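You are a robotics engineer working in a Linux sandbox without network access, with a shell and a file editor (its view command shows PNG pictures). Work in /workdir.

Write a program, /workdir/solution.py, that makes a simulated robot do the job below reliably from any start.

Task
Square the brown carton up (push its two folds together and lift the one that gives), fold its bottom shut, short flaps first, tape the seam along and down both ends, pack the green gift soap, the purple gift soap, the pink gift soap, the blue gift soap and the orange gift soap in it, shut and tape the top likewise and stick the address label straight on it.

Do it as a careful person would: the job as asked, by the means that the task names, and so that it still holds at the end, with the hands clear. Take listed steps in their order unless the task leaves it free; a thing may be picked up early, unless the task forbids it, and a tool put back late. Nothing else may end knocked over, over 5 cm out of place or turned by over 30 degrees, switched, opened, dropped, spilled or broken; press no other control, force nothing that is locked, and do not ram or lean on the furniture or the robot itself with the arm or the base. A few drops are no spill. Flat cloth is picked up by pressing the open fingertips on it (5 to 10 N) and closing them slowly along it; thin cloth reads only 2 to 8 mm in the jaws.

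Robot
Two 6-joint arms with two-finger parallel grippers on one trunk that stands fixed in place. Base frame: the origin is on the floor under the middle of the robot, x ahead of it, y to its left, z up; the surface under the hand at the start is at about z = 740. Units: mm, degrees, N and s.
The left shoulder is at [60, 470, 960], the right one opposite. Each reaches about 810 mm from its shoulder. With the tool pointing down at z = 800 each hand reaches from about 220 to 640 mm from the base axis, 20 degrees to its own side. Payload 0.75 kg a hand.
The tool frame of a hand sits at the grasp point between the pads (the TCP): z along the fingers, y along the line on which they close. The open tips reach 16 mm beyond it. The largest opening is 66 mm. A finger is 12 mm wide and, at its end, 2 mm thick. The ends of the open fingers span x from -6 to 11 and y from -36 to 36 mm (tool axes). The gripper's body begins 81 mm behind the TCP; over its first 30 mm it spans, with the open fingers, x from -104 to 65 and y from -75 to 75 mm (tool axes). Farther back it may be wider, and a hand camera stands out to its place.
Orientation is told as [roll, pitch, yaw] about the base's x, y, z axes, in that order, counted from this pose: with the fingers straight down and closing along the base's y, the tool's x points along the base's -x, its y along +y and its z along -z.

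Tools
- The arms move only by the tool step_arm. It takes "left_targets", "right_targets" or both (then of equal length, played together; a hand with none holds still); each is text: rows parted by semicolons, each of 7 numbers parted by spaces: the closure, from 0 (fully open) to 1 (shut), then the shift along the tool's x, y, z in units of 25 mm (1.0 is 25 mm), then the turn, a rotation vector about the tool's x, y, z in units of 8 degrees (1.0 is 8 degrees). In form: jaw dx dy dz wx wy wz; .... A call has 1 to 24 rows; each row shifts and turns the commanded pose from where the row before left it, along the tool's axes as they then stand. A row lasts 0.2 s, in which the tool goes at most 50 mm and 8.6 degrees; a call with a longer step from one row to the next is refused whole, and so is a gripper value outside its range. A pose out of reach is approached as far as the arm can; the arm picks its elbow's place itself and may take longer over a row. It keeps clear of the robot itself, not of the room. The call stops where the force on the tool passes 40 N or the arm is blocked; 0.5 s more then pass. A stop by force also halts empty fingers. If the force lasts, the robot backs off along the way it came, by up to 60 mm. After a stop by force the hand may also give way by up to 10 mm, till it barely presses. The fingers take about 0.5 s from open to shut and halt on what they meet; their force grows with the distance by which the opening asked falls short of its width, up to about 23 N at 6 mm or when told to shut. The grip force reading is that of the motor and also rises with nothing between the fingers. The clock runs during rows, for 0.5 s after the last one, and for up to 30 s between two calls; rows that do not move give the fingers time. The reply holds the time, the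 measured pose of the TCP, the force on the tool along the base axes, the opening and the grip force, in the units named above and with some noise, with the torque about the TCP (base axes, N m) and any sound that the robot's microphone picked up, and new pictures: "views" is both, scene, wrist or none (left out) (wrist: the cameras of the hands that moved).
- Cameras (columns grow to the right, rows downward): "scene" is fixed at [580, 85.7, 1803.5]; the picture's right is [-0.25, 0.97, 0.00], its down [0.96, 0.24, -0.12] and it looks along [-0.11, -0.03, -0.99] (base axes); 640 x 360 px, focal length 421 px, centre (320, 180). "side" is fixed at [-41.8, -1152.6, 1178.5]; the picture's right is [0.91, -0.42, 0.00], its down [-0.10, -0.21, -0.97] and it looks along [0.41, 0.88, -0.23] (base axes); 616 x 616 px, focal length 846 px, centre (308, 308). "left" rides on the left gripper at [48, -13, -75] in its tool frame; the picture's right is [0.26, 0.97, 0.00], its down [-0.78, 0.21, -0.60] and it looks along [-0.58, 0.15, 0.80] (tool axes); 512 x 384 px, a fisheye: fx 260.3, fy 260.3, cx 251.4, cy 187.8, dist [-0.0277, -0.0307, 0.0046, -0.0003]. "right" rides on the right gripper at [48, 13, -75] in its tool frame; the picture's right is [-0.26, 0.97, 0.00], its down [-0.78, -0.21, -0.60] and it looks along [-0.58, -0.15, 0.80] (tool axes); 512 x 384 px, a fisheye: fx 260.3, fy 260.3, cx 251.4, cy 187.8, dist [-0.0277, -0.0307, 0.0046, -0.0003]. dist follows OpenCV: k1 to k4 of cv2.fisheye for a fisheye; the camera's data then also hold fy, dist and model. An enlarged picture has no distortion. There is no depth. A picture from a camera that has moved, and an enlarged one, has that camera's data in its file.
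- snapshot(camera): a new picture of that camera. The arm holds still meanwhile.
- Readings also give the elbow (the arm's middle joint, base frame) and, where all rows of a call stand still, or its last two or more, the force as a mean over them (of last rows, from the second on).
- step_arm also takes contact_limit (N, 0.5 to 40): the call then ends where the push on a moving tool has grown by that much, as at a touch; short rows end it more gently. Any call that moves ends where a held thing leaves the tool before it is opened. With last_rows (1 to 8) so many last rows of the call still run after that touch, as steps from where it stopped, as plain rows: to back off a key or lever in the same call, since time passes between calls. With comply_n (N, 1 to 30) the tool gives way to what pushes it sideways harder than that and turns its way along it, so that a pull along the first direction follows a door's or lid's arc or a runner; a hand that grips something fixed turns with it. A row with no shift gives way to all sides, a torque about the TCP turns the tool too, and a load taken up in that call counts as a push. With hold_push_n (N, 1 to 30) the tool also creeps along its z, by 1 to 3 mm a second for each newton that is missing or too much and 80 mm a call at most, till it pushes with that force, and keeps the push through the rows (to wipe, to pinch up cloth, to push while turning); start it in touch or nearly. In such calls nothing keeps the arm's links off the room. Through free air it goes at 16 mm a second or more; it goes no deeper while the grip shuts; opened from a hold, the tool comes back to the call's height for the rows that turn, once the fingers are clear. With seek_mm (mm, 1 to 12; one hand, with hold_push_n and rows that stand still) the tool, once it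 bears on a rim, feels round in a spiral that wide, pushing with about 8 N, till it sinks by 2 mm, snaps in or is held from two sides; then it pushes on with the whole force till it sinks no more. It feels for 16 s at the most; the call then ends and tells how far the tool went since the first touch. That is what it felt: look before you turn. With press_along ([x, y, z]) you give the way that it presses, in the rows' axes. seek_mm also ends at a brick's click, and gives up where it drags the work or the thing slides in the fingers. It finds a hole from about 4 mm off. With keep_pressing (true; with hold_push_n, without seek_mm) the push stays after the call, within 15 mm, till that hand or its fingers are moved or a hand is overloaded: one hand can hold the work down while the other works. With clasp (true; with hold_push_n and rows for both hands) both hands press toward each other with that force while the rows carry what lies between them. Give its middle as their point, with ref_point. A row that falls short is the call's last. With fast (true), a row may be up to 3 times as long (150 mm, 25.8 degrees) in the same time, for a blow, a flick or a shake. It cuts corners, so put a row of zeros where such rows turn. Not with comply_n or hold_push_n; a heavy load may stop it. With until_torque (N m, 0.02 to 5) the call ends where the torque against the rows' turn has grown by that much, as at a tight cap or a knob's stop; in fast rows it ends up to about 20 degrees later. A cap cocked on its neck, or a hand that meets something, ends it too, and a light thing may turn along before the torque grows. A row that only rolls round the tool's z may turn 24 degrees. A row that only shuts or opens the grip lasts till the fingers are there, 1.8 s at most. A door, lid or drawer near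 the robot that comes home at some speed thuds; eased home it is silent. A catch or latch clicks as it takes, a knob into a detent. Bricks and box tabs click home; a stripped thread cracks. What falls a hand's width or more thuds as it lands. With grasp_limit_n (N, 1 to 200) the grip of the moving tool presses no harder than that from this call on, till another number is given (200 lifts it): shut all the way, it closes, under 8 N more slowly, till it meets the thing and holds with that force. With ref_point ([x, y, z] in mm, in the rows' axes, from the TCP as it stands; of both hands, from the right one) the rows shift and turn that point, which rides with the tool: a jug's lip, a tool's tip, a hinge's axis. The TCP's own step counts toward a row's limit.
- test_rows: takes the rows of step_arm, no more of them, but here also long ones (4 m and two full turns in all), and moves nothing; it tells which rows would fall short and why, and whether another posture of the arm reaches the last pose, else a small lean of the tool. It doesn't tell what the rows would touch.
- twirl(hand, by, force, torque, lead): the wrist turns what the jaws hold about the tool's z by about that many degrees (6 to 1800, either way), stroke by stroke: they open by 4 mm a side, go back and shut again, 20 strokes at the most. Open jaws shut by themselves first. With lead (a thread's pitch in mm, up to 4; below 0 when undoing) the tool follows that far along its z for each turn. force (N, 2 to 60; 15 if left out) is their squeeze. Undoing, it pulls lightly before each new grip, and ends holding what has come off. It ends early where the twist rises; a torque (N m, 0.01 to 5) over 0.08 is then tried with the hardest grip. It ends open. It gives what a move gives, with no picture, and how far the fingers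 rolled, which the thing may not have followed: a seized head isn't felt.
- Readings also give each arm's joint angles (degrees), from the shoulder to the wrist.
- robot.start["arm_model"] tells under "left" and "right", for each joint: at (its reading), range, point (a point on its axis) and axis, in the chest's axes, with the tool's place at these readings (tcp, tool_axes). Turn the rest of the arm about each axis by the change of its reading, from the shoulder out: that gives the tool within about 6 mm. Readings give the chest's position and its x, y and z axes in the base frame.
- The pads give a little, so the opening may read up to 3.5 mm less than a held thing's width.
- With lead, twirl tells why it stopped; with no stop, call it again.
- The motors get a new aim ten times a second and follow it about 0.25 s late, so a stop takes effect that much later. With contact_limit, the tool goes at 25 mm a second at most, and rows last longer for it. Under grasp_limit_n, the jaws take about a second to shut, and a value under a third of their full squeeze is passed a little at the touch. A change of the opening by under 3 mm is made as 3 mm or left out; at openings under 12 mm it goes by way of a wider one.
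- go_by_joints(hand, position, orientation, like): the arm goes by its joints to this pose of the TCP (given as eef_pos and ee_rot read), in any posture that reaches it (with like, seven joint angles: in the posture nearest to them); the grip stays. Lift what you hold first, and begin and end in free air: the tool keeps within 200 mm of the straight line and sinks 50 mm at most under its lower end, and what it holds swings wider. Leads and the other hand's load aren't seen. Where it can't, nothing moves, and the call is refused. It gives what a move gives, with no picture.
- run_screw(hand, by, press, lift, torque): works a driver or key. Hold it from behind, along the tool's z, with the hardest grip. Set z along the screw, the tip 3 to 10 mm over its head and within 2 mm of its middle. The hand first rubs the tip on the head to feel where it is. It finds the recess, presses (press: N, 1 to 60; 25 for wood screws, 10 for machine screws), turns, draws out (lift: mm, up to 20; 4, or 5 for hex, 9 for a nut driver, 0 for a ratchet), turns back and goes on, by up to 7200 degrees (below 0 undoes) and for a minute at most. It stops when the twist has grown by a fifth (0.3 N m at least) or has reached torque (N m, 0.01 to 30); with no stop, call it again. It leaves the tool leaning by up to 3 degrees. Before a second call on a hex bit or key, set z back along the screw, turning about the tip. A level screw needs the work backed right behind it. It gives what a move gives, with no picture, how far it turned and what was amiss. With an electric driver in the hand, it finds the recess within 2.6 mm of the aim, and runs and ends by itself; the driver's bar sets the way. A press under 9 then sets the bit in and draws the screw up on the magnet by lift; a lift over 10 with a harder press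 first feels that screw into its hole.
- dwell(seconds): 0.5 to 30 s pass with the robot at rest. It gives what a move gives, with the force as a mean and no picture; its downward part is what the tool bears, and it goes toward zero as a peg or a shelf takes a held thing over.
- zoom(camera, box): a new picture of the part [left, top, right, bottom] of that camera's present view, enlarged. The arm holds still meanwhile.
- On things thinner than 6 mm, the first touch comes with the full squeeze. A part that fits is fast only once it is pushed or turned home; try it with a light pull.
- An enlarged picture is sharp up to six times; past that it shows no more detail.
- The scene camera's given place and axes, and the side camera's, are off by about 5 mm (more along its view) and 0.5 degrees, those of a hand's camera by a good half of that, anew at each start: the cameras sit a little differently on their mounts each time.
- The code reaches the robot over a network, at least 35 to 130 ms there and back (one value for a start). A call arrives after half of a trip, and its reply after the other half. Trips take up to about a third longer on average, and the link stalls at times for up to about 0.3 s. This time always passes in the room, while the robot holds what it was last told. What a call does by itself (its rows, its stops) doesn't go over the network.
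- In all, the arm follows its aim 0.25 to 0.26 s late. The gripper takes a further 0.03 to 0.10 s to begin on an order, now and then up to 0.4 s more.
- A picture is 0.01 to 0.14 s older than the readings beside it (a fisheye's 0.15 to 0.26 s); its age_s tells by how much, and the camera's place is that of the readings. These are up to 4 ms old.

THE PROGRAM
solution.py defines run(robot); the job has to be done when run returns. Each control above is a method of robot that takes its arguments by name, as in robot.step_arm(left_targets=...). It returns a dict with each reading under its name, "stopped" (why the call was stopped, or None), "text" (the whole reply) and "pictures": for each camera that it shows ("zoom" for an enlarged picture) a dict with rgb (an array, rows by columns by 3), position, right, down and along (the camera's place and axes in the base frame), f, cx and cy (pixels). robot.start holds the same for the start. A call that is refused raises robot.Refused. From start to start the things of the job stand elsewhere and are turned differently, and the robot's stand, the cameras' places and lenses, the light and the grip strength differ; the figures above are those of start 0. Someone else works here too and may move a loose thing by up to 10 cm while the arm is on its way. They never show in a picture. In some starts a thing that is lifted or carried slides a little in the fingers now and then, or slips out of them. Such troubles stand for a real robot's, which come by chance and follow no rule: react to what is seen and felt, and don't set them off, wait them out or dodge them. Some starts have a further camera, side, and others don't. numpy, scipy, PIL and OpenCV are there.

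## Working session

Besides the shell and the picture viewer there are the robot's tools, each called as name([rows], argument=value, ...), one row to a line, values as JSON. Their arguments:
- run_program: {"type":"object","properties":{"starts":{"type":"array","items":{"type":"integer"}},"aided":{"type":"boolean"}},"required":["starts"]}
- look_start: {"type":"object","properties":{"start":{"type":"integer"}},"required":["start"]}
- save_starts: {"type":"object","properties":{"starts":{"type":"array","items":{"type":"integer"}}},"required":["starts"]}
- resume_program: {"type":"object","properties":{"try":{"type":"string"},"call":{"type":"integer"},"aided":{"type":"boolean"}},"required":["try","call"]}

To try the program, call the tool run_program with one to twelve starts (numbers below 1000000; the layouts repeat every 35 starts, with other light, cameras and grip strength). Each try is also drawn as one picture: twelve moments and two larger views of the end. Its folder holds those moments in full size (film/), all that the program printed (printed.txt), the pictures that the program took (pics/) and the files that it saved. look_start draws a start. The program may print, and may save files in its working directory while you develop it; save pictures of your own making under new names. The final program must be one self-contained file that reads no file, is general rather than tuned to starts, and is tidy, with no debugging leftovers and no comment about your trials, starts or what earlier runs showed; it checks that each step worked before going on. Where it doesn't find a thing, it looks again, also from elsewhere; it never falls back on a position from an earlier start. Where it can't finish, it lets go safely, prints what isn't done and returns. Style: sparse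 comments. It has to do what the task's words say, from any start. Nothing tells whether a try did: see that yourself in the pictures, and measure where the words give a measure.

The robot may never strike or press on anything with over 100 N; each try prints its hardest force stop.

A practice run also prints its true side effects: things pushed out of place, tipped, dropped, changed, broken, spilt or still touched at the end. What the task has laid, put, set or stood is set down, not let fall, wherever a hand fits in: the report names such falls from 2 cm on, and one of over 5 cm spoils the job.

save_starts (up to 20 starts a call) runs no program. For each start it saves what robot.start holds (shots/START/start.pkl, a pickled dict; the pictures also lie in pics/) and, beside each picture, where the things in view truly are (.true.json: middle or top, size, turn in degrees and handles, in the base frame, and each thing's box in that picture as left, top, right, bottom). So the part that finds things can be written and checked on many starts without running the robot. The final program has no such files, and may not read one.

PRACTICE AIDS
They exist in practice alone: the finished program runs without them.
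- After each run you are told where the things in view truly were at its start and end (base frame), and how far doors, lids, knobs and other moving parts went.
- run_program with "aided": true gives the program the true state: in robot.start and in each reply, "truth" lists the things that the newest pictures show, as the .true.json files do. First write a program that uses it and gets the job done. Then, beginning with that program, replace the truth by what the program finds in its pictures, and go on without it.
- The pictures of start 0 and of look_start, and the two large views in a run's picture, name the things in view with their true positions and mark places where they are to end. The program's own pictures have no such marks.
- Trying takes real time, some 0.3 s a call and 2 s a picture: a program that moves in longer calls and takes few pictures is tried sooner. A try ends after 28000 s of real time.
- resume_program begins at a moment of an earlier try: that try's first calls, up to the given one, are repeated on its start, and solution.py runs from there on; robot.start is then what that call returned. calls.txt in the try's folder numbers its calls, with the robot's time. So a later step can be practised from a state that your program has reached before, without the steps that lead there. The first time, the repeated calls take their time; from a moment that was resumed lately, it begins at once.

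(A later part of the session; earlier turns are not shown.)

run_program(starts=[169,104,133,124,137,109,112,116,119,122,126,128], aided=true)

```text
start 169: the program ran to its end; ended at 1710 s after 1129 calls; force stops 0; side effects: none; picture: runs/133_start169/film.png
truly, at the start (base frame, mm): brown carton middle [423.0, -14.0, 742.0], turned -90.0 degrees; green gift soap middle [287.0, 333.0, 764.0], turned -88.0 degrees; brown carton inside top [384.0, -14.0, 818.0], turned -90.0 degrees; purple gift soap middle [285.0, 223.0, 764.0], turned -95.0 degrees; pink gift soap middle [372.0, 331.0, 764.0], turned -93.0 degrees; blue gift soap middle [370.0, 221.0, 764.0], turned -86.0 degrees; orange gift soap middle [456.0, 275.0, 764.0], turned -89.0 degrees; address label middle [318.0, -480.0, 824.0], turned -91.0 degrees; brown carton left bottom flap middle [343.0, 21.0, 748.0], turned to 0.0 degrees (shut 90.0, open 0.0); brown carton front bottom flap middle [339.0, -14.0, 742.0], turned to 0.0 degrees (shut 90.0, open 0.0); brown carton left wall middle [423.0, 21.0, 748.0], turned to 2.0 degrees (shut 90.0, open 0.0); brown carton back bottom flap middle [340.0, -164.0, 751.0], turned to 0.0 degrees (shut 90.0, open 0.0); brown carton back wall middle [423.0, -164.0, 751.0], turned to 178.0 degrees (shut 90.0, open 0.0); brown carton left top flap middle [503.0, 21.0, 748.0], turned to 0.0 degrees (shut 90.0, open 0.0); brown carton front top flap middle [507.0, -14.0, 742.0], turned to 0.0 degrees (shut 90.0, open 0.0); brown carton back top flap middle [507.0, -164.0, 751.0], turned to 0.0 degrees (shut 90.0, open 0.0)
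truly, at the end (base frame, mm): brown carton middle [327.0, -171.0, 787.0], turned 139.0 degrees; green gift soap middle [405.0, -172.0, 762.0], turned -132.0 degrees; brown carton inside top [378.0, -112.0, 748.0], turned 139.0 degrees; purple gift soap middle [313.0, -88.0, 762.0], turned -131.0 degrees; pink gift soap middle [360.0, -129.0, 758.0], turned -131.0 degrees; blue gift soap middle [401.0, -164.0, 792.0], turned -133.0 degrees; orange gift soap middle [324.0, -89.0, 792.0], turned -137.0 degrees; address label middle [355.0, -136.0, 835.0], turned -130.0 degrees; label feeder middle [344.0, -481.0, 786.0], turned -91.0 degrees
truly, parts that move: brown carton left bottom flap turns from 90 (shut) to 0 (open) degrees: 0 at the start, 0 to 149.7 on the way, 89.7 at the end; brown carton front bottom flap turns from 90 (shut) to 0 (open) degrees: 0 at the start, -5.9 to 90.3 on the way, 90 at the end; brown carton left wall turns from 90 (shut) to 0 (open) degrees: 2 at the start, 2 to 135 on the way, 89 at the end; brown carton back bottom flap turns from 90 (shut) to 0 (open) degrees: 0 at the start, -1.7 to 90.3 on the way, 90 at the end; brown carton back wall turns from 90 (shut) to 0 (open) degrees: 178 at the start, 45 to 178 on the way, 91 at the end; brown carton left top flap turns from 90 (shut) to 0 (open) degrees: 0 at the start, 0 to 102.8 on the way, 89.8 at the end; brown carton front top flap turns from 90 (shut) to 0 (open) degrees: 0 at the start, -52.1 to 90.3 on the way, 89.4 at the end; brown carton back top flap turns from 90 (shut) to 0 (open) degrees: 0 at the start, -56.8 to 90.3 on the way, 90.2 at the end

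start 104: the program ran to its end; ended at 1622 s after 954 calls; force stops 3, the hardest at 40 N; side effects: none; picture: runs/133_start104/film.png
truly, at the start (base frame, mm): brown carton middle [422.0, 12.0, 743.0], turned -82.0 degrees; green gift soap middle [340.0, 246.0, 764.0], turned 12.0 degrees; brown carton inside top [383.0, 7.0, 820.0], turned -82.0 degrees; purple gift soap middle [449.0, 264.0, 764.0], turned 5.0 degrees; pink gift soap middle [327.0, 330.0, 764.0], turned 7.0 degrees; blue gift soap middle [435.0, 348.0, 764.0], turned 14.0 degrees; orange gift soap middle [367.0, 423.0, 764.0], turned 11.0 degrees; address label middle [365.0, -435.0, 824.0], turned -91.0 degrees; brown carton front bottom flap middle [339.0, 0.0, 743.0], turned to -0.0 degrees (shut 90.0, open 0.0); brown carton left bottom flap middle [338.0, 36.0, 749.0], turned to 0.0 degrees (shut 90.0, open 0.0); brown carton left wall middle [417.0, 47.0, 749.0], turned to 2.0 degrees (shut 90.0, open 0.0); brown carton back bottom flap middle [361.0, -148.0, 754.0], turned to 0.0 degrees (shut 90.0, open 0.0); brown carton back wall middle [444.0, -136.0, 754.0], turned to 178.0 degrees (shut 90.0, open 0.0); soap board middle [381.0, 339.0, 744.0], turned 9.0 degrees; brown carton right bottom flap middle [370.0, -182.0, 748.0], turned to 0.4 degrees (shut 90.0, open 0.0); brown carton left top flap middle [496.0, 58.0, 749.0], turned to 0.1 degrees (shut 90.0, open 0.0)
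truly, at the end (base frame, mm): brown carton middle [327.0, -148.0, 787.0], turned 142.0 degrees; green gift soap middle [409.0, -139.0, 762.0], turned 52.0 degrees; brown carton inside top [374.0, -87.0, 748.0], turned 142.0 degrees; purple gift soap middle [306.0, -62.0, 762.0], turned 58.0 degrees; pink gift soap middle [359.0, -101.0, 758.0], turned 53.0 degrees; blue gift soap middle [400.0, -132.0, 792.0], turned 49.0 degrees; orange gift soap middle [315.0, -67.0, 792.0], turned 54.0 degrees; address label middle [352.0, -111.0, 835.0], turned -128.0 degrees
truly, parts that move: brown carton front bottom flap turns from 90 (shut) to 0 (open) degrees: -0 at the start, -6.9 to 90.4 on the way, 90 at the end; brown carton left bottom flap turns from 90 (shut) to 0 (open) degrees: 0 at the start, -0.1 to 153.5 on the way, 89.7 at the end; brown carton left wall turns from 90 (shut) to 0 (open) degrees: 2 at the start, 2 to 135 on the way, 87.9 at the end; brown carton back bottom flap turns from 90 (shut) to 0 (open) degrees: 0 at the start, -5.3 to 90.4 on the way, 90 at the end; brown carton back wall turns from 90 (shut) to 0 (open) degrees: 178 at the start, 45 to 178 on the way, 92.1 at the end; brown carton right bottom flap turns from 90 (shut) to 0 (open) degrees: 0.4 at the start, 0.4 to 146.8 on the way, 89.7 at the end; brown carton left top flap turns from 90 (shut) to 0 (open) degrees: 0.1 at the start, -0.2 to 105.6 on the way, 89.9 at the end; brown carton right wall turns from 90 (shut) to 0 (open) degrees: 2 at the start, 2 to 135 on the way, 87.9 at the end

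start 133: the program ran to its end; ended at 1538 s after 894 calls; force stops 0; side effects: none; picture: runs/133_start133/film.png
truly, at the start (base frame, mm): brown carton middle [466.0, -43.0, 742.0], turned -102.0 degrees; green gift soap middle [588.0, 173.0, 764.0], turned 80.0 degrees; brown carton inside top [427.0, -34.0, 818.0], turned -102.0 degrees; purple gift soap middle [613.0, 280.0, 764.0], turned 73.0 degrees; pink gift soap middle [505.0, 192.0, 764.0], turned 75.0 degrees; blue gift soap middle [531.0, 300.0, 764.0], turned 82.0 degrees; orange gift soap middle [435.0, 266.0, 764.0], turned 79.0 degrees; address label middle [438.0, -535.0, 824.0], turned -87.0 degrees; brown carton back bottom flap middle [352.0, -171.0, 751.0], turned to 0.0 degrees (shut 90.0, open 0.0); brown carton right bottom flap middle [348.0, -206.0, 744.0], turned to -0.0 degrees (shut 90.0, open 0.0); brown carton back wall middle [434.0, -189.0, 751.0], turned to 178.0 degrees (shut 90.0, open 0.0); brown carton front bottom flap middle [384.0, -25.0, 742.0], turned to 0.0 degrees (shut 90.0, open 0.0); brown carton left bottom flap middle [396.0, 9.0, 748.0], turned to 0.0 degrees (shut 90.0, open 0.0); brown carton left wall middle [474.0, -8.0, 748.0], turned to 2.0 degrees (shut 90.0, open 0.0); brown carton back top flap middle [516.0, -207.0, 751.0], turned to 0.0 degrees (shut 90.0, open 0.0); brown carton front top flap middle [548.0, -61.0, 742.0], turned to 0.0 degrees (shut 90.0, open 0.0)
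truly, at the end (base frame, mm): brown carton middle [378.0, -158.0, 787.0], turned 137.0 degrees; green gift soap middle [455.0, -154.0, 762.0], turned 46.0 degrees; brown carton inside top [431.0, -102.0, 748.0], turned 137.0 degrees; purple gift soap middle [371.0, -76.0, 762.0], turned 43.0 degrees; pink gift soap middle [415.0, -119.0, 758.0], turned 42.0 degrees; blue gift soap middle [456.0, -151.0, 792.0], turned 46.0 degrees; orange gift soap middle [373.0, -81.0, 792.0], turned 47.0 degrees; address label middle [401.0, -119.0, 835.0], turned -134.0 degrees; label feeder middle [464.0, -534.0, 786.0], turned -87.0 degrees
truly, parts that move: brown carton back bottom flap turns from 90 (shut) to 0 (open) degrees: 0 at the start, -1.7 to 90.4 on the way, 90 at the end; brown carton right bottom flap turns from 90 (shut) to 0 (open) degrees: -0 at the start, -0 to 152 on the way, 89.7 at the end; brown carton back wall turns from 90 (shut) to 0 (open) degrees: 178 at the start, 45 to 178 on the way, 92.5 at the end; brown carton front bottom flap turns from 90 (shut) to 0 (open) degrees: 0 at the start, -3.1 to 90.3 on the way, 90 at the end; brown carton left bottom flap turns from 90 (shut) to 0 (open) degrees: 0 at the start, 0 to 145.4 on the way, 89.7 at the end; brown carton left wall turns from 90 (shut) to 0 (open) degrees: 2 at the start, 2 to 135 on the way, 87.5 at the end; brown carton back top flap turns from 90 (shut) to 0 (open) degrees: 0 at the start, -60.2 to 90.3 on the way, 90.2 at the end; brown carton front top flap turns from 90 (shut) to 0 (open) degrees: 0 at the start, -54.1 to 90.3 on the way, 90.2 at the end

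start 124: the program ran to its end; ended at 1380 s after 813 calls; force stops 0; side effects: none; picture: runs/133_start124/film.png
truly, at the start (base frame, mm): brown carton middle [473.0, 137.0, 742.0], turned -92.0 degrees; green gift soap middle [418.0, 473.0, 764.0], turned -92.0 degrees; brown carton inside top [434.0, 138.0, 818.0], turned -92.0 degrees; purple gift soap middle [408.0, 363.0, 764.0], turned -99.0 degrees; pink gift soap middle [502.0, 466.0, 764.0], turned -97.0 degrees; blue gift soap middle [493.0, 356.0, 764.0], turned -90.0 degrees; orange gift soap middle [582.0, 404.0, 764.0], turned -93.0 degrees; address label middle [430.0, -324.0, 824.0], turned -91.0 degrees; brown carton back bottom flap middle [385.0, -10.0, 751.0], turned to 0.0 degrees (shut 90.0, open 0.0); brown carton right bottom flap middle [388.0, -45.0, 744.0], turned to -0.0 degrees (shut 90.0, open 0.0); brown carton back wall middle [469.0, -13.0, 751.0], turned to 178.0 degrees (shut 90.0, open 0.0); brown carton front bottom flap middle [390.0, 140.0, 742.0], turned to 0.0 degrees (shut 90.0, open 0.0); brown carton left bottom flap middle [395.0, 175.0, 748.0], turned to 0.0 degrees (shut 90.0, open 0.0); brown carton left wall middle [475.0, 172.0, 748.0], turned to 2.0 degrees (shut 90.0, open 0.0); brown carton back top flap middle [553.0, -15.0, 751.0], turned to 0.0 degrees (shut 90.0, open 0.0); soap board middle [498.0, 411.0, 744.0], turned -95.0 degrees
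truly, at the end (base frame, mm): brown carton middle [374.0, -57.0, 787.0], turned 142.0 degrees; green gift soap middle [460.0, -54.0, 762.0], turned -125.0 degrees; brown carton inside top [420.0, 4.0, 748.0], turned 142.0 degrees; purple gift soap middle [353.0, 23.0, 762.0], turned -123.0 degrees; pink gift soap middle [405.0, -15.0, 758.0], turned -129.0 degrees; blue gift soap middle [450.0, -47.0, 792.0], turned -126.0 degrees; orange gift soap middle [362.0, 21.0, 792.0], turned -123.0 degrees; address label middle [394.0, -15.0, 835.0], turned -127.0 degrees
truly, parts that move: brown carton back bottom flap turns from 90 (shut) to 0 (open) degrees: 0 at the start, -3 to 90.4 on the way, 90 at the end; brown carton right bottom flap turns from 90 (shut) to 0 (open) degrees: -0 at the start, -0 to 152.8 on the way, 89.7 at the end; brown carton back wall turns from 90 (shut) to 0 (open) degrees: 178 at the start, 45 to 178 on the way, 92.4 at the end; brown carton front bottom flap turns from 90 (shut) to 0 (open) degrees: 0 at the start, -7.1 to 90.4 on the way, 90 at the end; brown carton left bottom flap turns from 90 (shut) to 0 (open) degrees: 0 at the start, -0.2 to 152.3 on the way, 89.7 at the end; brown carton left wall turns from 90 (shut) to 0 (open) degrees: 2 at the start, 2 to 135 on the way, 87.6 at the end; brown carton back top flap turns from 90 (shut) to 0 (open) degrees: 0 at the start, -60.6 to 90.3 on the way, 90.2 at the end; brown carton front top flap turns from 90 (shut) to 0 (open) degrees: 0 at the start, -55.1 to 90.3 on the way, 90.3 at the end

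start 137: the program ran to its end; ended at 1523 s after 897 calls; force stops 0; side effects: none; picture: runs/133_start137/film.png
truly, at the start (base frame, mm): brown carton middle [394.0, 62.0, 742.0], turned -86.0 degrees; green gift soap middle [302.0, 261.0, 764.0], turned -6.0 degrees; brown carton inside top [354.0, 59.0, 818.0], turned -86.0 degrees; purple gift soap middle [410.0, 245.0, 764.0], turned -13.0 degrees; pink gift soap middle [314.0, 345.0, 764.0], turned -11.0 degrees; blue gift soap middle [423.0, 329.0, 764.0], turned -4.0 degrees; orange gift soap middle [382.0, 421.0, 764.0], turned -7.0 degrees; address label middle [319.0, -400.0, 824.0], turned -91.0 degrees; brown carton back bottom flap middle [322.0, -94.0, 751.0], turned to 0.0 degrees (shut 90.0, open 0.0); brown carton back wall middle [405.0, -87.0, 751.0], turned to 178.0 degrees (shut 90.0, open 0.0); brown carton front bottom flap middle [310.0, 56.0, 742.0], turned to 0.0 degrees (shut 90.0, open 0.0); brown carton left bottom flap middle [311.0, 91.0, 748.0], turned to 0.0 degrees (shut 90.0, open 0.0); brown carton left wall middle [391.0, 97.0, 748.0], turned to 2.0 degrees (shut 90.0, open 0.0); brown carton back top flap middle [489.0, -81.0, 751.0], turned to -0.0 degrees (shut 90.0, open 0.0); brown carton front top flap middle [477.0, 69.0, 742.0], turned to 0.0 degrees (shut 90.0, open 0.0); brown carton left top flap middle [471.0, 103.0, 748.0], turned to 0.0 degrees (shut 90.0, open 0.0)
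truly, at the end (base frame, mm): brown carton middle [335.0, -116.0, 787.0], turned 145.0 degrees; green gift soap middle [421.0, -108.0, 762.0], turned -126.0 degrees; brown carton inside top [379.0, -53.0, 748.0], turned 145.0 degrees; purple gift soap middle [305.0, -25.0, 762.0], turned -124.0 degrees; pink gift soap middle [367.0, -70.0, 758.0], turned -125.0 degrees; blue gift soap middle [414.0, -101.0, 792.0], turned -125.0 degrees; orange gift soap middle [320.0, -37.0, 792.0], turned -125.0 degrees; address label middle [353.0, -75.0, 835.0], turned -125.0 degrees
truly, parts that move: brown carton back bottom flap turns from 90 (shut) to 0 (open) degrees: 0 at the start, -1.6 to 90.5 on the way, 90 at the end; brown carton back wall turns from 90 (shut) to 0 (open) degrees: 178 at the start, 45 to 178 on the way, 89.9 at the end; brown carton front bottom flap turns from 90 (shut) to 0 (open) degrees: 0 at the start, -8.8 to 90.5 on the way, 90 at the end; brown carton left bottom flap turns from 90 (shut) to 0 (open) degrees: 0 at the start, -0.4 to 155.3 on the way, 89.7 at the end; brown carton left wall turns from 90 (shut) to 0 (open) degrees: 2 at the start, 2 to 135 on the way, 90.1 at the end; brown carton back top flap turns from 90 (shut) to 0 (open) degrees: -0 at the start, -59.5 to 90.3 on the way, 90.2 at the end; brown carton front top flap turns from 90 (shut) to 0 (open) degrees: 0 at the start, -54.8 to 90.3 on the way, 90.2 at the end; brown carton left top flap turns from 90 (shut) to 0 (open) degrees: 0 at the start, 0 to 104.3 on the way, 89.9 at the end

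start 109: the program ran to its end; ended at 1433 s after 847 calls; force stops 0; side effects: none; picture: runs/133_start109/film.png
truly, at the start (base frame, mm): brown carton middle [445.0, 102.0, 742.0], turned -100.0 degrees; green gift soap middle [506.0, 351.0, 764.0], turned 96.0 degrees; brown carton inside top [406.0, 109.0, 818.0], turned -100.0 degrees; purple gift soap middle [501.0, 461.0, 764.0], turned 89.0 degrees; pink gift soap middle [421.0, 347.0, 764.0], turned 91.0 degrees; blue gift soap middle [416.0, 457.0, 764.0], turned 98.0 degrees; orange gift soap middle [333.0, 398.0, 764.0], turned 95.0 degrees; address label middle [380.0, -380.0, 824.0], turned -91.0 degrees; label feeder middle [406.0, -380.0, 786.0], turned -91.0 degrees; soap board middle [418.0, 402.0, 744.0], turned 93.0 degrees; tape board middle [462.0, -315.0, 744.0], turned -91.0 degrees; red tape gun middle [471.0, -255.0, 778.0], turned -1.0 degrees; brown carton left bottom flap middle [373.0, 150.0, 748.0], turned to 0.0 degrees (shut 90.0, open 0.0); brown carton left wall middle [451.0, 137.0, 748.0], turned to 2.0 degrees (shut 90.0, open 0.0); brown carton front bottom flap middle [363.0, 116.0, 742.0], turned to 0.0 degrees (shut 90.0, open 0.0); brown carton left top flap middle [530.0, 123.0, 748.0], turned to 0.0 degrees (shut 90.0, open 0.0)
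truly, at the end (base frame, mm): brown carton middle [357.0, -104.0, 787.0], turned 143.0 degrees; green gift soap middle [441.0, -100.0, 762.0], turned 51.0 degrees; brown carton inside top [403.0, -43.0, 748.0], turned 143.0 degrees; purple gift soap middle [334.0, -21.0, 762.0], turned 58.0 degrees; pink gift soap middle [389.0, -58.0, 758.0], turned 53.0 degrees; blue gift soap middle [433.0, -90.0, 792.0], turned 55.0 degrees; orange gift soap middle [344.0, -27.0, 792.0], turned 58.0 degrees; address label middle [376.0, -65.0, 835.0], turned -133.0 degrees
truly, parts that move: brown carton left bottom flap turns from 90 (shut) to 0 (open) degrees: 0 at the start, 0 to 155.5 on the way, 89.7 at the end; brown carton left wall turns from 90 (shut) to 0 (open) degrees: 2 at the start, 2 to 135 on the way, 88.9 at the end; brown carton front bottom flap turns from 90 (shut) to 0 (open) degrees: 0 at the start, -5.2 to 90.5 on the way, 90 at the end; brown carton left top flap turns from 90 (shut) to 0 (open) degrees: 0 at the start, 0 to 105.6 on the way, 89.9 at the end; brown carton front top flap turns from 90 (shut) to 0 (open) degrees: 0 at the start, -52.5 to 90.3 on the way, 90.3 at the end; brown carton back top flap turns from 90 (shut) to 0 (open) degrees: 0 at the start, -58.9 to 90.3 on the way, 90.2 at the end; brown carton back wall turns from 90 (shut) to 0 (open) degrees: 178 at the start, 45 to 178 on the way, 91.1 at the end; brown carton back bottom flap turns from 90 (shut) to 0 (open) degrees: 0 at the start, -1.9 to 90.4 on the way, 90 at the end

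start 112: the program ran to its end; ended at 1482 s after 915 calls; force stops 0; side effects: none; picture: runs/133_start112/film.png
truly, at the start (base frame, mm): brown carton middle [411.0, 112.0, 742.0], turned -91.0 degrees; green gift soap middle [371.0, 313.0, 764.0], turned -2.0 degrees; brown carton inside top [371.0, 113.0, 818.0], turned -91.0 degrees; purple gift soap middle [481.0, 304.0, 764.0], turned -9.0 degrees; pink gift soap middle [378.0, 398.0, 764.0], turned -7.0 degrees; blue gift soap middle [488.0, 388.0, 764.0], turned 0.0 degrees; orange gift soap middle [441.0, 478.0, 764.0], turned -3.0 degrees; address label middle [374.0, -345.0, 824.0], turned -90.0 degrees; label feeder middle [400.0, -345.0, 786.0], turned -90.0 degrees; soap board middle [433.0, 393.0, 744.0], turned -5.0 degrees; tape board middle [454.0, -279.0, 744.0], turned -90.0 degrees; red tape gun middle [462.0, -219.0, 778.0], turned 0.0 degrees; brown carton left bottom flap middle [332.0, 149.0, 748.0], turned to 0.0 degrees (shut 90.0, open 0.0); brown carton left wall middle [412.0, 147.0, 748.0], turned to 2.0 degrees (shut 90.0, open 0.0); brown carton left top flap middle [491.0, 145.0, 748.0], turned to 0.0 degrees (shut 90.0, open 0.0); brown carton front bottom flap middle [327.0, 114.0, 742.0], turned to 0.0 degrees (shut 90.0, open 0.0)
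truly, at the end (base frame, mm): brown carton middle [355.0, -70.0, 787.0], turned 146.0 degrees; green gift soap middle [439.0, -58.0, 762.0], turned 56.0 degrees; brown carton inside top [398.0, -7.0, 748.0], turned 146.0 degrees; purple gift soap middle [331.0, 13.0, 762.0], turned -125.0 degrees; pink gift soap middle [384.0, -24.0, 758.0], turned -124.0 degrees; blue gift soap middle [429.0, -56.0, 792.0], turned -125.0 degrees; orange gift soap middle [339.0, 5.0, 792.0], turned -126.0 degrees; address label middle [370.0, -27.0, 835.0], turned -125.0 degrees
truly, parts that move: brown carton left bottom flap turns from 90 (shut) to 0 (open) degrees: 0 at the start, 0 to 154.8 on the way, 89.7 at the end; brown carton left wall turns from 90 (shut) to 0 (open) degrees: 2 at the start, 2 to 135 on the way, 88.1 at the end; brown carton left top flap turns from 90 (shut) to 0 (open) degrees: 0 at the start, 0 to 105.7 on the way, 89.9 at the end; brown carton front bottom flap turns from 90 (shut) to 0 (open) degrees: 0 at the start, -5.8 to 90.4 on the way, 90 at the end; brown carton front top flap turns from 90 (shut) to 0 (open) degrees: 0 at the start, -52.6 to 90.3 on the way, 90.2 at the end; brown carton back top flap turns from 90 (shut) to 0 (open) degrees: 0 at the start, -58.9 to 90.3 on the way, 90.2 at the end; brown carton back wall turns from 90 (shut) to 0 (open) degrees: 178 at the start, 45 to 178 on the way, 91.9 at the end; brown carton right wall turns from 90 (shut) to 0 (open) degrees: 2 at the start, 2 to 135 on the way, 88.1 at the end

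start 116: the program ran to its end; ended at 1562 s after 948 calls; force stops 0; side effects: none; picture: runs/133_start116/film.png
truly, at the start (base frame, mm): brown carton middle [453.0, 92.0, 742.0], turned -80.0 degrees; green gift soap middle [437.0, 457.0, 764.0], turned -93.0 degrees; brown carton inside top [414.0, 85.0, 818.0], turned -80.0 degrees; purple gift soap middle [425.0, 348.0, 764.0], turned -100.0 degrees; pink gift soap middle [521.0, 449.0, 764.0], turned -98.0 degrees; blue gift soap middle [510.0, 339.0, 764.0], turned -91.0 degrees; orange gift soap middle [600.0, 385.0, 764.0], turned -94.0 degrees; address label middle [446.0, -379.0, 824.0], turned -92.0 degrees; label feeder middle [472.0, -380.0, 786.0], turned -92.0 degrees; tape board middle [528.0, -316.0, 744.0], turned -92.0 degrees; soap board middle [515.0, 394.0, 744.0], turned -96.0 degrees; brown carton left bottom flap middle [368.0, 113.0, 748.0], turned to 0.0 degrees (shut 90.0, open 0.0); brown carton left wall middle [446.0, 127.0, 748.0], turned to 2.0 degrees (shut 90.0, open 0.0); red tape gun middle [538.0, -256.0, 778.0], turned -2.0 degrees; brown carton left top flap middle [525.0, 141.0, 748.0], turned to 0.0 degrees (shut 90.0, open 0.0); brown carton front bottom flap middle [370.0, 78.0, 742.0], turned to 0.0 degrees (shut 90.0, open 0.0)
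truly, at the end (base frame, mm): brown carton middle [377.0, -112.0, 787.0], turned 143.0 degrees; green gift soap middle [461.0, -108.0, 762.0], turned -128.0 degrees; brown carton inside top [423.0, -51.0, 748.0], turned 143.0 degrees; purple gift soap middle [355.0, -32.0, 762.0], turned -126.0 degrees; pink gift soap middle [408.0, -69.0, 758.0], turned -126.0 degrees; blue gift soap middle [453.0, -102.0, 792.0], turned -123.0 degrees; orange gift soap middle [363.0, -36.0, 792.0], turned -126.0 degrees; address label middle [397.0, -72.0, 835.0], turned -133.0 degrees
truly, parts that move: brown carton left bottom flap turns from 90 (shut) to 0 (open) degrees: 0 at the start, 0 to 155.5 on the way, 89.7 at the end; brown carton left wall turns from 90 (shut) to 0 (open) degrees: 2 at the start, 2 to 135 on the way, 87.7 at the end; brown carton left top flap turns from 90 (shut) to 0 (open) degrees: 0 at the start, 0 to 105.7 on the way, 89.9 at the end; brown carton front bottom flap turns from 90 (shut) to 0 (open) degrees: 0 at the start, -5.4 to 90.4 on the way, 90 at the end; brown carton front top flap turns from 90 (shut) to 0 (open) degrees: 0 at the start, -52.6 to 90.3 on the way, 90.3 at the end; brown carton back top flap turns from 90 (shut) to 0 (open) degrees: 0 at the start, -58 to 90.3 on the way, 90.2 at the end; brown carton back wall turns from 90 (shut) to 0 (open) degrees: 178 at the start, 45 to 178 on the way, 92.3 at the end; brown carton back bottom flap turns from 90 (shut) to 0 (open) degrees: 0 at the start, -2.3 to 90.4 on the way, 90 at the end

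start 119: the program ran to its end; ended at 1575 s after 901 calls; force stops 0; side effects: none; picture: runs/133_start119/film.png
truly, at the start (base frame, mm): brown carton middle [474.0, 97.0, 742.0], turned -85.0 degrees; green gift soap middle [521.0, 487.0, 764.0], turned -164.0 degrees; brown carton inside top [435.0, 93.0, 818.0], turned -85.0 degrees; purple gift soap middle [414.0, 461.0, 764.0], turned -171.0 degrees; pink gift soap middle [540.0, 404.0, 764.0], turned -169.0 degrees; blue gift soap middle [433.0, 379.0, 764.0], turned -162.0 degrees; orange gift soap middle [506.0, 308.0, 764.0], turned -165.0 degrees; address label middle [418.0, -384.0, 824.0], turned -89.0 degrees; brown carton back bottom flap middle [404.0, -60.0, 751.0], turned to 0.0 degrees (shut 90.0, open 0.0); brown carton front bottom flap middle [391.0, 89.0, 742.0], turned to 0.0 degrees (shut 90.0, open 0.0); brown carton left bottom flap middle [391.0, 125.0, 748.0], turned to 0.0 degrees (shut 90.0, open 0.0); brown carton back wall middle [488.0, -52.0, 751.0], turned to 178.0 degrees (shut 90.0, open 0.0); brown carton left wall middle [471.0, 132.0, 748.0], turned to 2.0 degrees (shut 90.0, open 0.0); brown carton back top flap middle [571.0, -45.0, 751.0], turned to 0.0 degrees (shut 90.0, open 0.0); brown carton front top flap middle [558.0, 105.0, 742.0], turned to 0.0 degrees (shut 90.0, open 0.0); brown carton left top flap middle [551.0, 139.0, 748.0], turned to 0.0 degrees (shut 90.0, open 0.0)
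truly, at the end (base frame, mm): brown carton middle [382.0, -91.0, 787.0], turned 139.0 degrees; green gift soap middle [478.0, -93.0, 762.0], turned 50.0 degrees; brown carton inside top [432.0, -33.0, 748.0], turned 139.0 degrees; purple gift soap middle [371.0, -2.0, 762.0], turned 50.0 degrees; pink gift soap middle [419.0, -46.0, 758.0], turned -131.0 degrees; blue gift soap middle [462.0, -84.0, 792.0], turned -135.0 degrees; orange gift soap middle [378.0, -9.0, 792.0], turned -134.0 degrees; address label middle [413.0, -58.0, 835.0], turned -128.0 degrees
truly, parts that move: brown carton back bottom flap turns from 90 (shut) to 0 (open) degrees: 0 at the start, -1.6 to 90.4 on the way, 90 at the end; brown carton front bottom flap turns from 90 (shut) to 0 (open) degrees: 0 at the start, -4.6 to 90.4 on the way, 90 at the end; brown carton left bottom flap turns from 90 (shut) to 0 (open) degrees: 0 at the start, 0 to 148.1 on the way, 89.7 at the end; brown carton back wall turns from 90 (shut) to 0 (open) degrees: 178 at the start, 45 to 178 on the way, 91.8 at the end; brown carton left wall turns from 90 (shut) to 0 (open) degrees: 2 at the start, 2 to 135 on the way, 88.2 at the end; brown carton back top flap turns from 90 (shut) to 0 (open) degrees: 0 at the start, -59.3 to 90.3 on the way, 90.2 at the end; brown carton front top flap turns from 90 (shut) to 0 (open) degrees: 0 at the start, -55.7 to 90.3 on the way, 90.2 at the end; brown carton left top flap turns from 90 (shut) to 0 (open) degrees: 0 at the start, 0 to 107.2 on the way, 89.9 at the end

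start 122: the program ran to its end; ended at 1456 s after 838 calls; force stops 0; side effects: none; picture: runs/133_start122/film.png
truly, at the start (base frame, mm): brown carton middle [477.0, 109.0, 742.0], turned -88.0 degrees; green gift soap middle [352.0, 433.0, 764.0], turned -75.0 degrees; brown carton inside top [437.0, 108.0, 818.0], turned -88.0 degrees; purple gift soap middle [374.0, 325.0, 764.0], turned -82.0 degrees; pink gift soap middle [435.0, 450.0, 764.0], turned -80.0 degrees; blue gift soap middle [458.0, 342.0, 764.0], turned -73.0 degrees; orange gift soap middle [529.0, 414.0, 764.0], turned -76.0 degrees; address label middle [367.0, -367.0, 824.0], turned -88.0 degrees; label feeder middle [393.0, -366.0, 786.0], turned -88.0 degrees; soap board middle [446.0, 396.0, 744.0], turned -78.0 degrees; tape board middle [445.0, -298.0, 744.0], turned -88.0 degrees; red tape gun middle [452.0, -238.0, 778.0], turned 2.0 degrees; brown carton left bottom flap middle [396.0, 141.0, 748.0], turned to 0.0 degrees (shut 90.0, open 0.0); brown carton left wall middle [476.0, 144.0, 748.0], turned to 2.0 degrees (shut 90.0, open 0.0); brown carton left top flap middle [555.0, 147.0, 748.0], turned to 0.0 degrees (shut 90.0, open 0.0); brown carton front bottom flap middle [393.0, 106.0, 742.0], turned to 0.0 degrees (shut 90.0, open 0.0)
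truly, at the end (base frame, mm): brown carton middle [349.0, -93.0, 787.0], turned 144.0 degrees; green gift soap middle [433.0, -83.0, 762.0], turned -125.0 degrees; brown carton inside top [394.0, -31.0, 748.0], turned 144.0 degrees; purple gift soap middle [330.0, -6.0, 762.0], turned -123.0 degrees; pink gift soap middle [384.0, -44.0, 758.0], turned -125.0 degrees; blue gift soap middle [427.0, -76.0, 792.0], turned -120.0 degrees; orange gift soap middle [340.0, -10.0, 792.0], turned -121.0 degrees; address label middle [367.0, -53.0, 835.0], turned -131.0 degrees
truly, parts that move: brown carton left bottom flap turns from 90 (shut) to 0 (open) degrees: 0 at the start, 0 to 149.7 on the way, 89.7 at the end; brown carton left wall turns from 90 (shut) to 0 (open) degrees: 2 at the start, 2 to 135 on the way, 87.5 at the end; brown carton left top flap turns from 90 (shut) to 0 (open) degrees: 0 at the start, 0 to 105.6 on the way, 89.9 at the end; brown carton front bottom flap turns from 90 (shut) to 0 (open) degrees: 0 at the start, -4.5 to 90.3 on the way, 90 at the end; brown carton front top flap turns from 90 (shut) to 0 (open) degrees: 0 at the start, -52.6 to 90.3 on the way, 90.2 at the end; brown carton back wall turns from 90 (shut) to 0 (open) degrees: 178 at the start, 45 to 178 on the way, 92.5 at the end; brown carton back bottom flap turns from 90 (shut) to 0 (open) degrees: 0 at the start, -1.6 to 90.3 on the way, 90 at the end; brown carton right bottom flap turns from 90 (shut) to 0 (open) degrees: -0 at the start, -0 to 150.6 on the way, 89.7 at the end

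start 126: the program ran to its end; ended at 1520 s after 864 calls; force stops 0; side effects: none; picture: runs/133_start126/film.png
truly, at the start (base frame, mm): brown carton middle [414.0, 74.0, 742.0], turned -94.0 degrees; green gift soap middle [549.0, 268.0, 764.0], turned 84.0 degrees; brown carton inside top [374.0, 77.0, 818.0], turned -94.0 degrees; purple gift soap middle [566.0, 376.0, 764.0], turned 77.0 degrees; pink gift soap middle [465.0, 281.0, 764.0], turned 79.0 degrees; blue gift soap middle [482.0, 389.0, 764.0], turned 86.0 degrees; orange gift soap middle [390.0, 348.0, 764.0], turned 83.0 degrees; address label middle [371.0, -406.0, 824.0], turned -88.0 degrees; brown carton back bottom flap middle [321.0, -70.0, 751.0], turned to 0.0 degrees (shut 90.0, open 0.0); brown carton front bottom flap middle [330.0, 80.0, 742.0], turned to 0.0 degrees (shut 90.0, open 0.0); brown carton left bottom flap middle [336.0, 114.0, 748.0], turned to 0.0 degrees (shut 90.0, open 0.0); brown carton right bottom flap middle [322.0, -105.0, 744.0], turned to -0.0 degrees (shut 90.0, open 0.0); brown carton back wall middle [404.0, -75.0, 751.0], turned to 178.0 degrees (shut 90.0, open 0.0); soap board middle [474.0, 335.0, 744.0], turned 81.0 degrees; brown carton left wall middle [416.0, 109.0, 748.0], turned to 2.0 degrees (shut 90.0, open 0.0); brown carton back top flap middle [488.0, -81.0, 751.0], turned to 0.0 degrees (shut 90.0, open 0.0)
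truly, at the end (base frame, mm): brown carton middle [357.0, -117.0, 787.0], turned 145.0 degrees; green gift soap middle [436.0, -114.0, 762.0], turned 51.0 degrees; brown carton inside top [401.0, -54.0, 748.0], turned 145.0 degrees; purple gift soap middle [330.0, -35.0, 762.0], turned 61.0 degrees; pink gift soap middle [383.0, -75.0, 758.0], turned 54.0 degrees; blue gift soap middle [429.0, -107.0, 792.0], turned 51.0 degrees; orange gift soap middle [341.0, -44.0, 792.0], turned 57.0 degrees; address label middle [381.0, -78.0, 835.0], turned -124.0 degrees
truly, parts that move: brown carton back bottom flap turns from 90 (shut) to 0 (open) degrees: 0 at the start, -1.6 to 90.5 on the way, 90 at the end; brown carton front bottom flap turns from 90 (shut) to 0 (open) degrees: 0 at the start, -7 to 90.5 on the way, 90 at the end; brown carton left bottom flap turns from 90 (shut) to 0 (open) degrees: 0 at the start, 0 to 155.3 on the way, 89.7 at the end; brown carton right bottom flap turns from 90 (shut) to 0 (open) degrees: -0 at the start, -0 to 140.7 on the way, 89.7 at the end; brown carton back wall turns from 90 (shut) to 0 (open) degrees: 178 at the start, 45 to 178 on the way, 90.2 at the end; brown carton left wall turns from 90 (shut) to 0 (open) degrees: 2 at the start, 2 to 135 on the way, 89.8 at the end; brown carton back top flap turns from 90 (shut) to 0 (open) degrees: 0 at the start, -59.9 to 90.3 on the way, 90.2 at the end; brown carton left top flap turns from 90 (shut) to 0 (open) degrees: 0 at the start, 0 to 105.3 on the way, 89.9 at the end

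start 128: the program ran to its end; ended at 1313 s after 795 calls; force stops 0; side effects: none; picture: runs/133_start128/film.png
truly, at the start (base frame, mm): brown carton middle [462.0, 94.0, 742.0], turned -92.0 degrees; green gift soap middle [342.0, 414.0, 764.0], turned -78.0 degrees; brown carton inside top [422.0, 95.0, 818.0], turned -92.0 degrees; purple gift soap middle [358.0, 305.0, 764.0], turned -85.0 degrees; pink gift soap middle [426.0, 427.0, 764.0], turned -83.0 degrees; blue gift soap middle [442.0, 318.0, 764.0], turned -76.0 degrees; orange gift soap middle [518.0, 385.0, 764.0], turned -79.0 degrees; address label middle [364.0, -383.0, 824.0], turned -91.0 degrees; brown carton back bottom flap middle [372.0, -53.0, 751.0], turned to 0.0 degrees (shut 90.0, open 0.0); brown carton front bottom flap middle [378.0, 97.0, 742.0], turned to 0.0 degrees (shut 90.0, open 0.0); brown carton left bottom flap middle [383.0, 132.0, 748.0], turned to 0.0 degrees (shut 90.0, open 0.0); brown carton back wall middle [456.0, -56.0, 751.0], turned to 178.0 degrees (shut 90.0, open 0.0); brown carton left wall middle [463.0, 129.0, 748.0], turned to 2.0 degrees (shut 90.0, open 0.0); soap board middle [434.0, 372.0, 744.0], turned -81.0 degrees; brown carton back top flap middle [540.0, -59.0, 751.0], turned to 0.0 degrees (shut 90.0, open 0.0); brown carton front top flap middle [545.0, 91.0, 742.0], turned to 0.0 degrees (shut 90.0, open 0.0)
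truly, at the end (base frame, mm): brown carton middle [343.0, -107.0, 787.0], turned 142.0 degrees; green gift soap middle [423.0, -105.0, 762.0], turned -129.0 degrees; brown carton inside top [390.0, -47.0, 748.0], turned 142.0 degrees; purple gift soap middle [324.0, -30.0, 762.0], turned -125.0 degrees; pink gift soap middle [373.0, -69.0, 758.0], turned -128.0 degrees; blue gift soap middle [416.0, -100.0, 792.0], turned -123.0 degrees; orange gift soap middle [332.0, -34.0, 792.0], turned -122.0 degrees; address label middle [370.0, -72.0, 835.0], turned -127.0 degrees
truly, parts that move: brown carton back bottom flap turns from 90 (shut) to 0 (open) degrees: 0 at the start, -1.6 to 90.4 on the way, 90 at the end; brown carton front bottom flap turns from 90 (shut) to 0 (open) degrees: 0 at the start, -4.5 to 90.4 on the way, 90 at the end; brown carton left bottom flap turns from 90 (shut) to 0 (open) degrees: 0 at the start, 0 to 151.8 on the way, 89.7 at the end; brown carton back wall turns from 90 (shut) to 0 (open) degrees: 178 at the start, 45 to 178 on the way, 91 at the end; brown carton left wall turns from 90 (shut) to 0 (open) degrees: 2 at the start, 2 to 135 on the way, 89 at the end; brown carton back top flap turns from 90 (shut) to 0 (open) degrees: 0 at the start, -60 to 90.3 on the way, 90.2 at the end; brown carton front top flap turns from 90 (shut) to 0 (open) degrees: 0 at the start, -55.2 to 90.3 on the way, 90.2 at the end; brown carton left top flap turns from 90 (shut) to 0 (open) degrees: 0 at the start, 0 to 105.6 on the way, 89.9 at the end
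```

```bash
cd /workdir; mv bak/134 bak/133; cat dev/tr.sh; dev/tr.sh 133 220 | grep -v label
```

```text
#!/bin/bash
# tr.sh run : troubles and endings
for d in /workdir/runs/$1_start*; do echo "--- ${d##*_}"; grep -E "TROUBLE|FAILED|DONE|STOP|taped|ends|label|Error" $d/log.txt | grep -v "== " | cut -c1-${2:-190} | sed 's/np.float64//g; s/array//g' | awk '{k=$2 $3 $4 $5 $6; if(c[k]++<2)print}'; done
--- start104
#60 STOP stopped in row 3 (right hand): the force on the tool passed its limit at 40 N (t
#60 TROUBLE stopped in row 3 (right hand): the force on the tool passed its limit at 40 N (the readings are from after the stop); the commanded pose is now the me ['square:1281', 'slide:1316', 'move:518', 'play:503'] l[3
#78 STOP stopped in row 4 (right hand): the force on the tool passed its limit at 40 N (t
#78 TROUBLE stopped in row 4 (right hand): the force on the tool passed its limit at 40 N (the readings are from after the stop); the commanded pose is now the me ['square:1281', 'slide:1316', 'move:518', 'play:503'] l[3
#95 STOP stopped in row 4 (right hand): the force on the tool passed its limit at 40 N (t
#95 TROUBLE stopped in row 4 (right hand): the force on the tool passed its limit at 40 N (the readings are from after the stop); the commanded pose is now the me ['square:1281', 'slide:1316', 'move:518', 'play:503'] l[3
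#381 ends {1, -1}
#397 taped 1.00
#519 STOP stopped in row 8 (left hand): the held thing left the tool; the commanded pose i
#519 TROUBLE stopped in row 8 (left hand): the held thing left the tool; the commanded pose is now the measured one ['<lambda>:1181', 'pack:1702', 'put_soap:1715', 'move:1991'] l[438. 258. 953.] gap0.0 r[ 307. -652. 1179
#881 ends {1, -1}
#898 taped 1.00
#954 DONE t1620 real3569
--- start109
#312 ends {1, -1}
#328 taped 1.00
#667 STOP stopped in row 9 (right hand): the held thing left the tool; the commanded pose 
#667 TROUBLE stopped in row 9 (right hand): the held thing left the tool; the commanded pose is now the measured one ['tape:1481', 'g:2019', 'take_gun:1522', 'move:1991'] l[329.  13. 843.] gap65.7 r[ 444. -260.  852.] ga
#777 ends {1, -1}
#792 taped 1.00
#847 DONE t1431 real3178
--- start112
#343 ends {1, -1}
#360 taped 1.00
#842 ends {1, -1}
#859 taped 1.00
#915 DONE t1480 real3381
--- start116
#362 ends {1, -1}
#378 taped 1.00
#724 TROUBLE something is in the right hand's way ['tape:1481', 'g:2019', 'take_gun:1516', 'lower:419'] l[344.   1. 844.] gap65.3 r[ 489. -266.  778.] gap40.0
#764 TROUBLE something is in the right hand's way ['tape:1481', 'g:2019', 'take_gun:1516', 'lower:419'] l[345.  -1. 844.] gap65.3 r[ 490. -263.  778.] gap40.0
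#874 ends {1, -1}
#890 taped 1.00
#948 DONE t1560 real3506
--- start119
#319 ends {1, -1}
#335 taped 1.00
#416 STOP stopped in row 5 (left hand): the held thing left the tool; the commanded pose i
#416 TROUBLE stopped in row 5 (left hand): the held thing left the tool; the commanded pose is now the measured one ['<lambda>:1181', 'pack:1702', 'put_soap:1715', 'move:1991'] l[529. 487. 884.] gap10.1 r[ 301. -650. 117
#463 STOP stopped in row 5 (left hand): the held thing left the tool; the commanded pose i
#463 TROUBLE stopped in row 5 (left hand): the held thing left the tool; the commanded pose is now the measured one ['<lambda>:1181', 'pack:1702', 'put_soap:1715', 'move:1991'] l[420. 462. 883.] gap20.2 r[ 302. -649. 117
#722 STOP stopped in row 9 (right hand): the held thing left the tool; the commanded pose 
#722 TROUBLE stopped in row 9 (right hand): the held thing left the tool; the commanded pose is now the measured one ['tape:1481', 'g:2019', 'take_gun:1522', 'move:1991'] l[362.  25. 841.] gap65.6 r[ 482. -257.  859.] ga
#830 ends {1, -1}
#846 taped 1.00
#901 DONE t1573 real3436
--- start122
#331 ends {1, -1}
#347 taped 1.00
#767 ends {1, -1}
#783 taped 1.00
#838 DONE t1454 real3219
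--- start124
#308 ends {1, -1}
#325 taped 1.00
#740 ends {1, -1}
#757 taped 1.00
#813 DONE t1378 real3083
--- start126
#256 TROUBLE the gun does not sit well in the jaws ['tape:1483', 'run_tape:2069', 'run_tape:1534', 'bring:1134'] l[ 217.  747. 1199.] gap65.9 r[ 391. -286.  923.] gap35.9
#362 ends {1, -1}
#377 taped 1.00
#793 ends {1, -1}
#809 taped 1.00
#864 DONE t1518 real3347
--- start128
#303 ends {1, -1}
#319 taped 1.00
#727 ends {1, -1}
#743 taped 1.00
#795 DONE t1311 real2944
--- start133
#336 ends {1, -1}
#353 taped 1.00
#501 TROUBLE the pink soap is not under the hand ['<lambda>:1181', 'pack:1702', 'put_soap:1713', 'take_soap:1741'] l[504. 191. 839.] gap65.5 r[ 299. -658. 1176.] gap36.4
#820 ends {1, -1}
#837 taped 1.00
#894 DONE t1536 real3375
--- start137
#346 ends {1, -1}
#362 taped 1.00
#510 STOP stopped in row 4 (left hand): the held thing left the tool; the commanded pose i
#510 TROUBLE stopped in row 4 (left hand): the held thing left the tool; the commanded pose is now the measured one ['<lambda>:1181', 'pack:1702', 'put_soap:1715', 'move:1991'] l[319. 349. 873.] gap9.4 r[ 309. -650. 1176
#824 ends {1, -1}
#840 taped 1.00
#897 DONE t1520 real3318
--- start169
#387 ends {1, -1}
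#404 taped 1.00
#927 ends {-1}
#1056 ends {1, -1}
#1073 taped 1.00
#1129 DONE t1708 real3896
```

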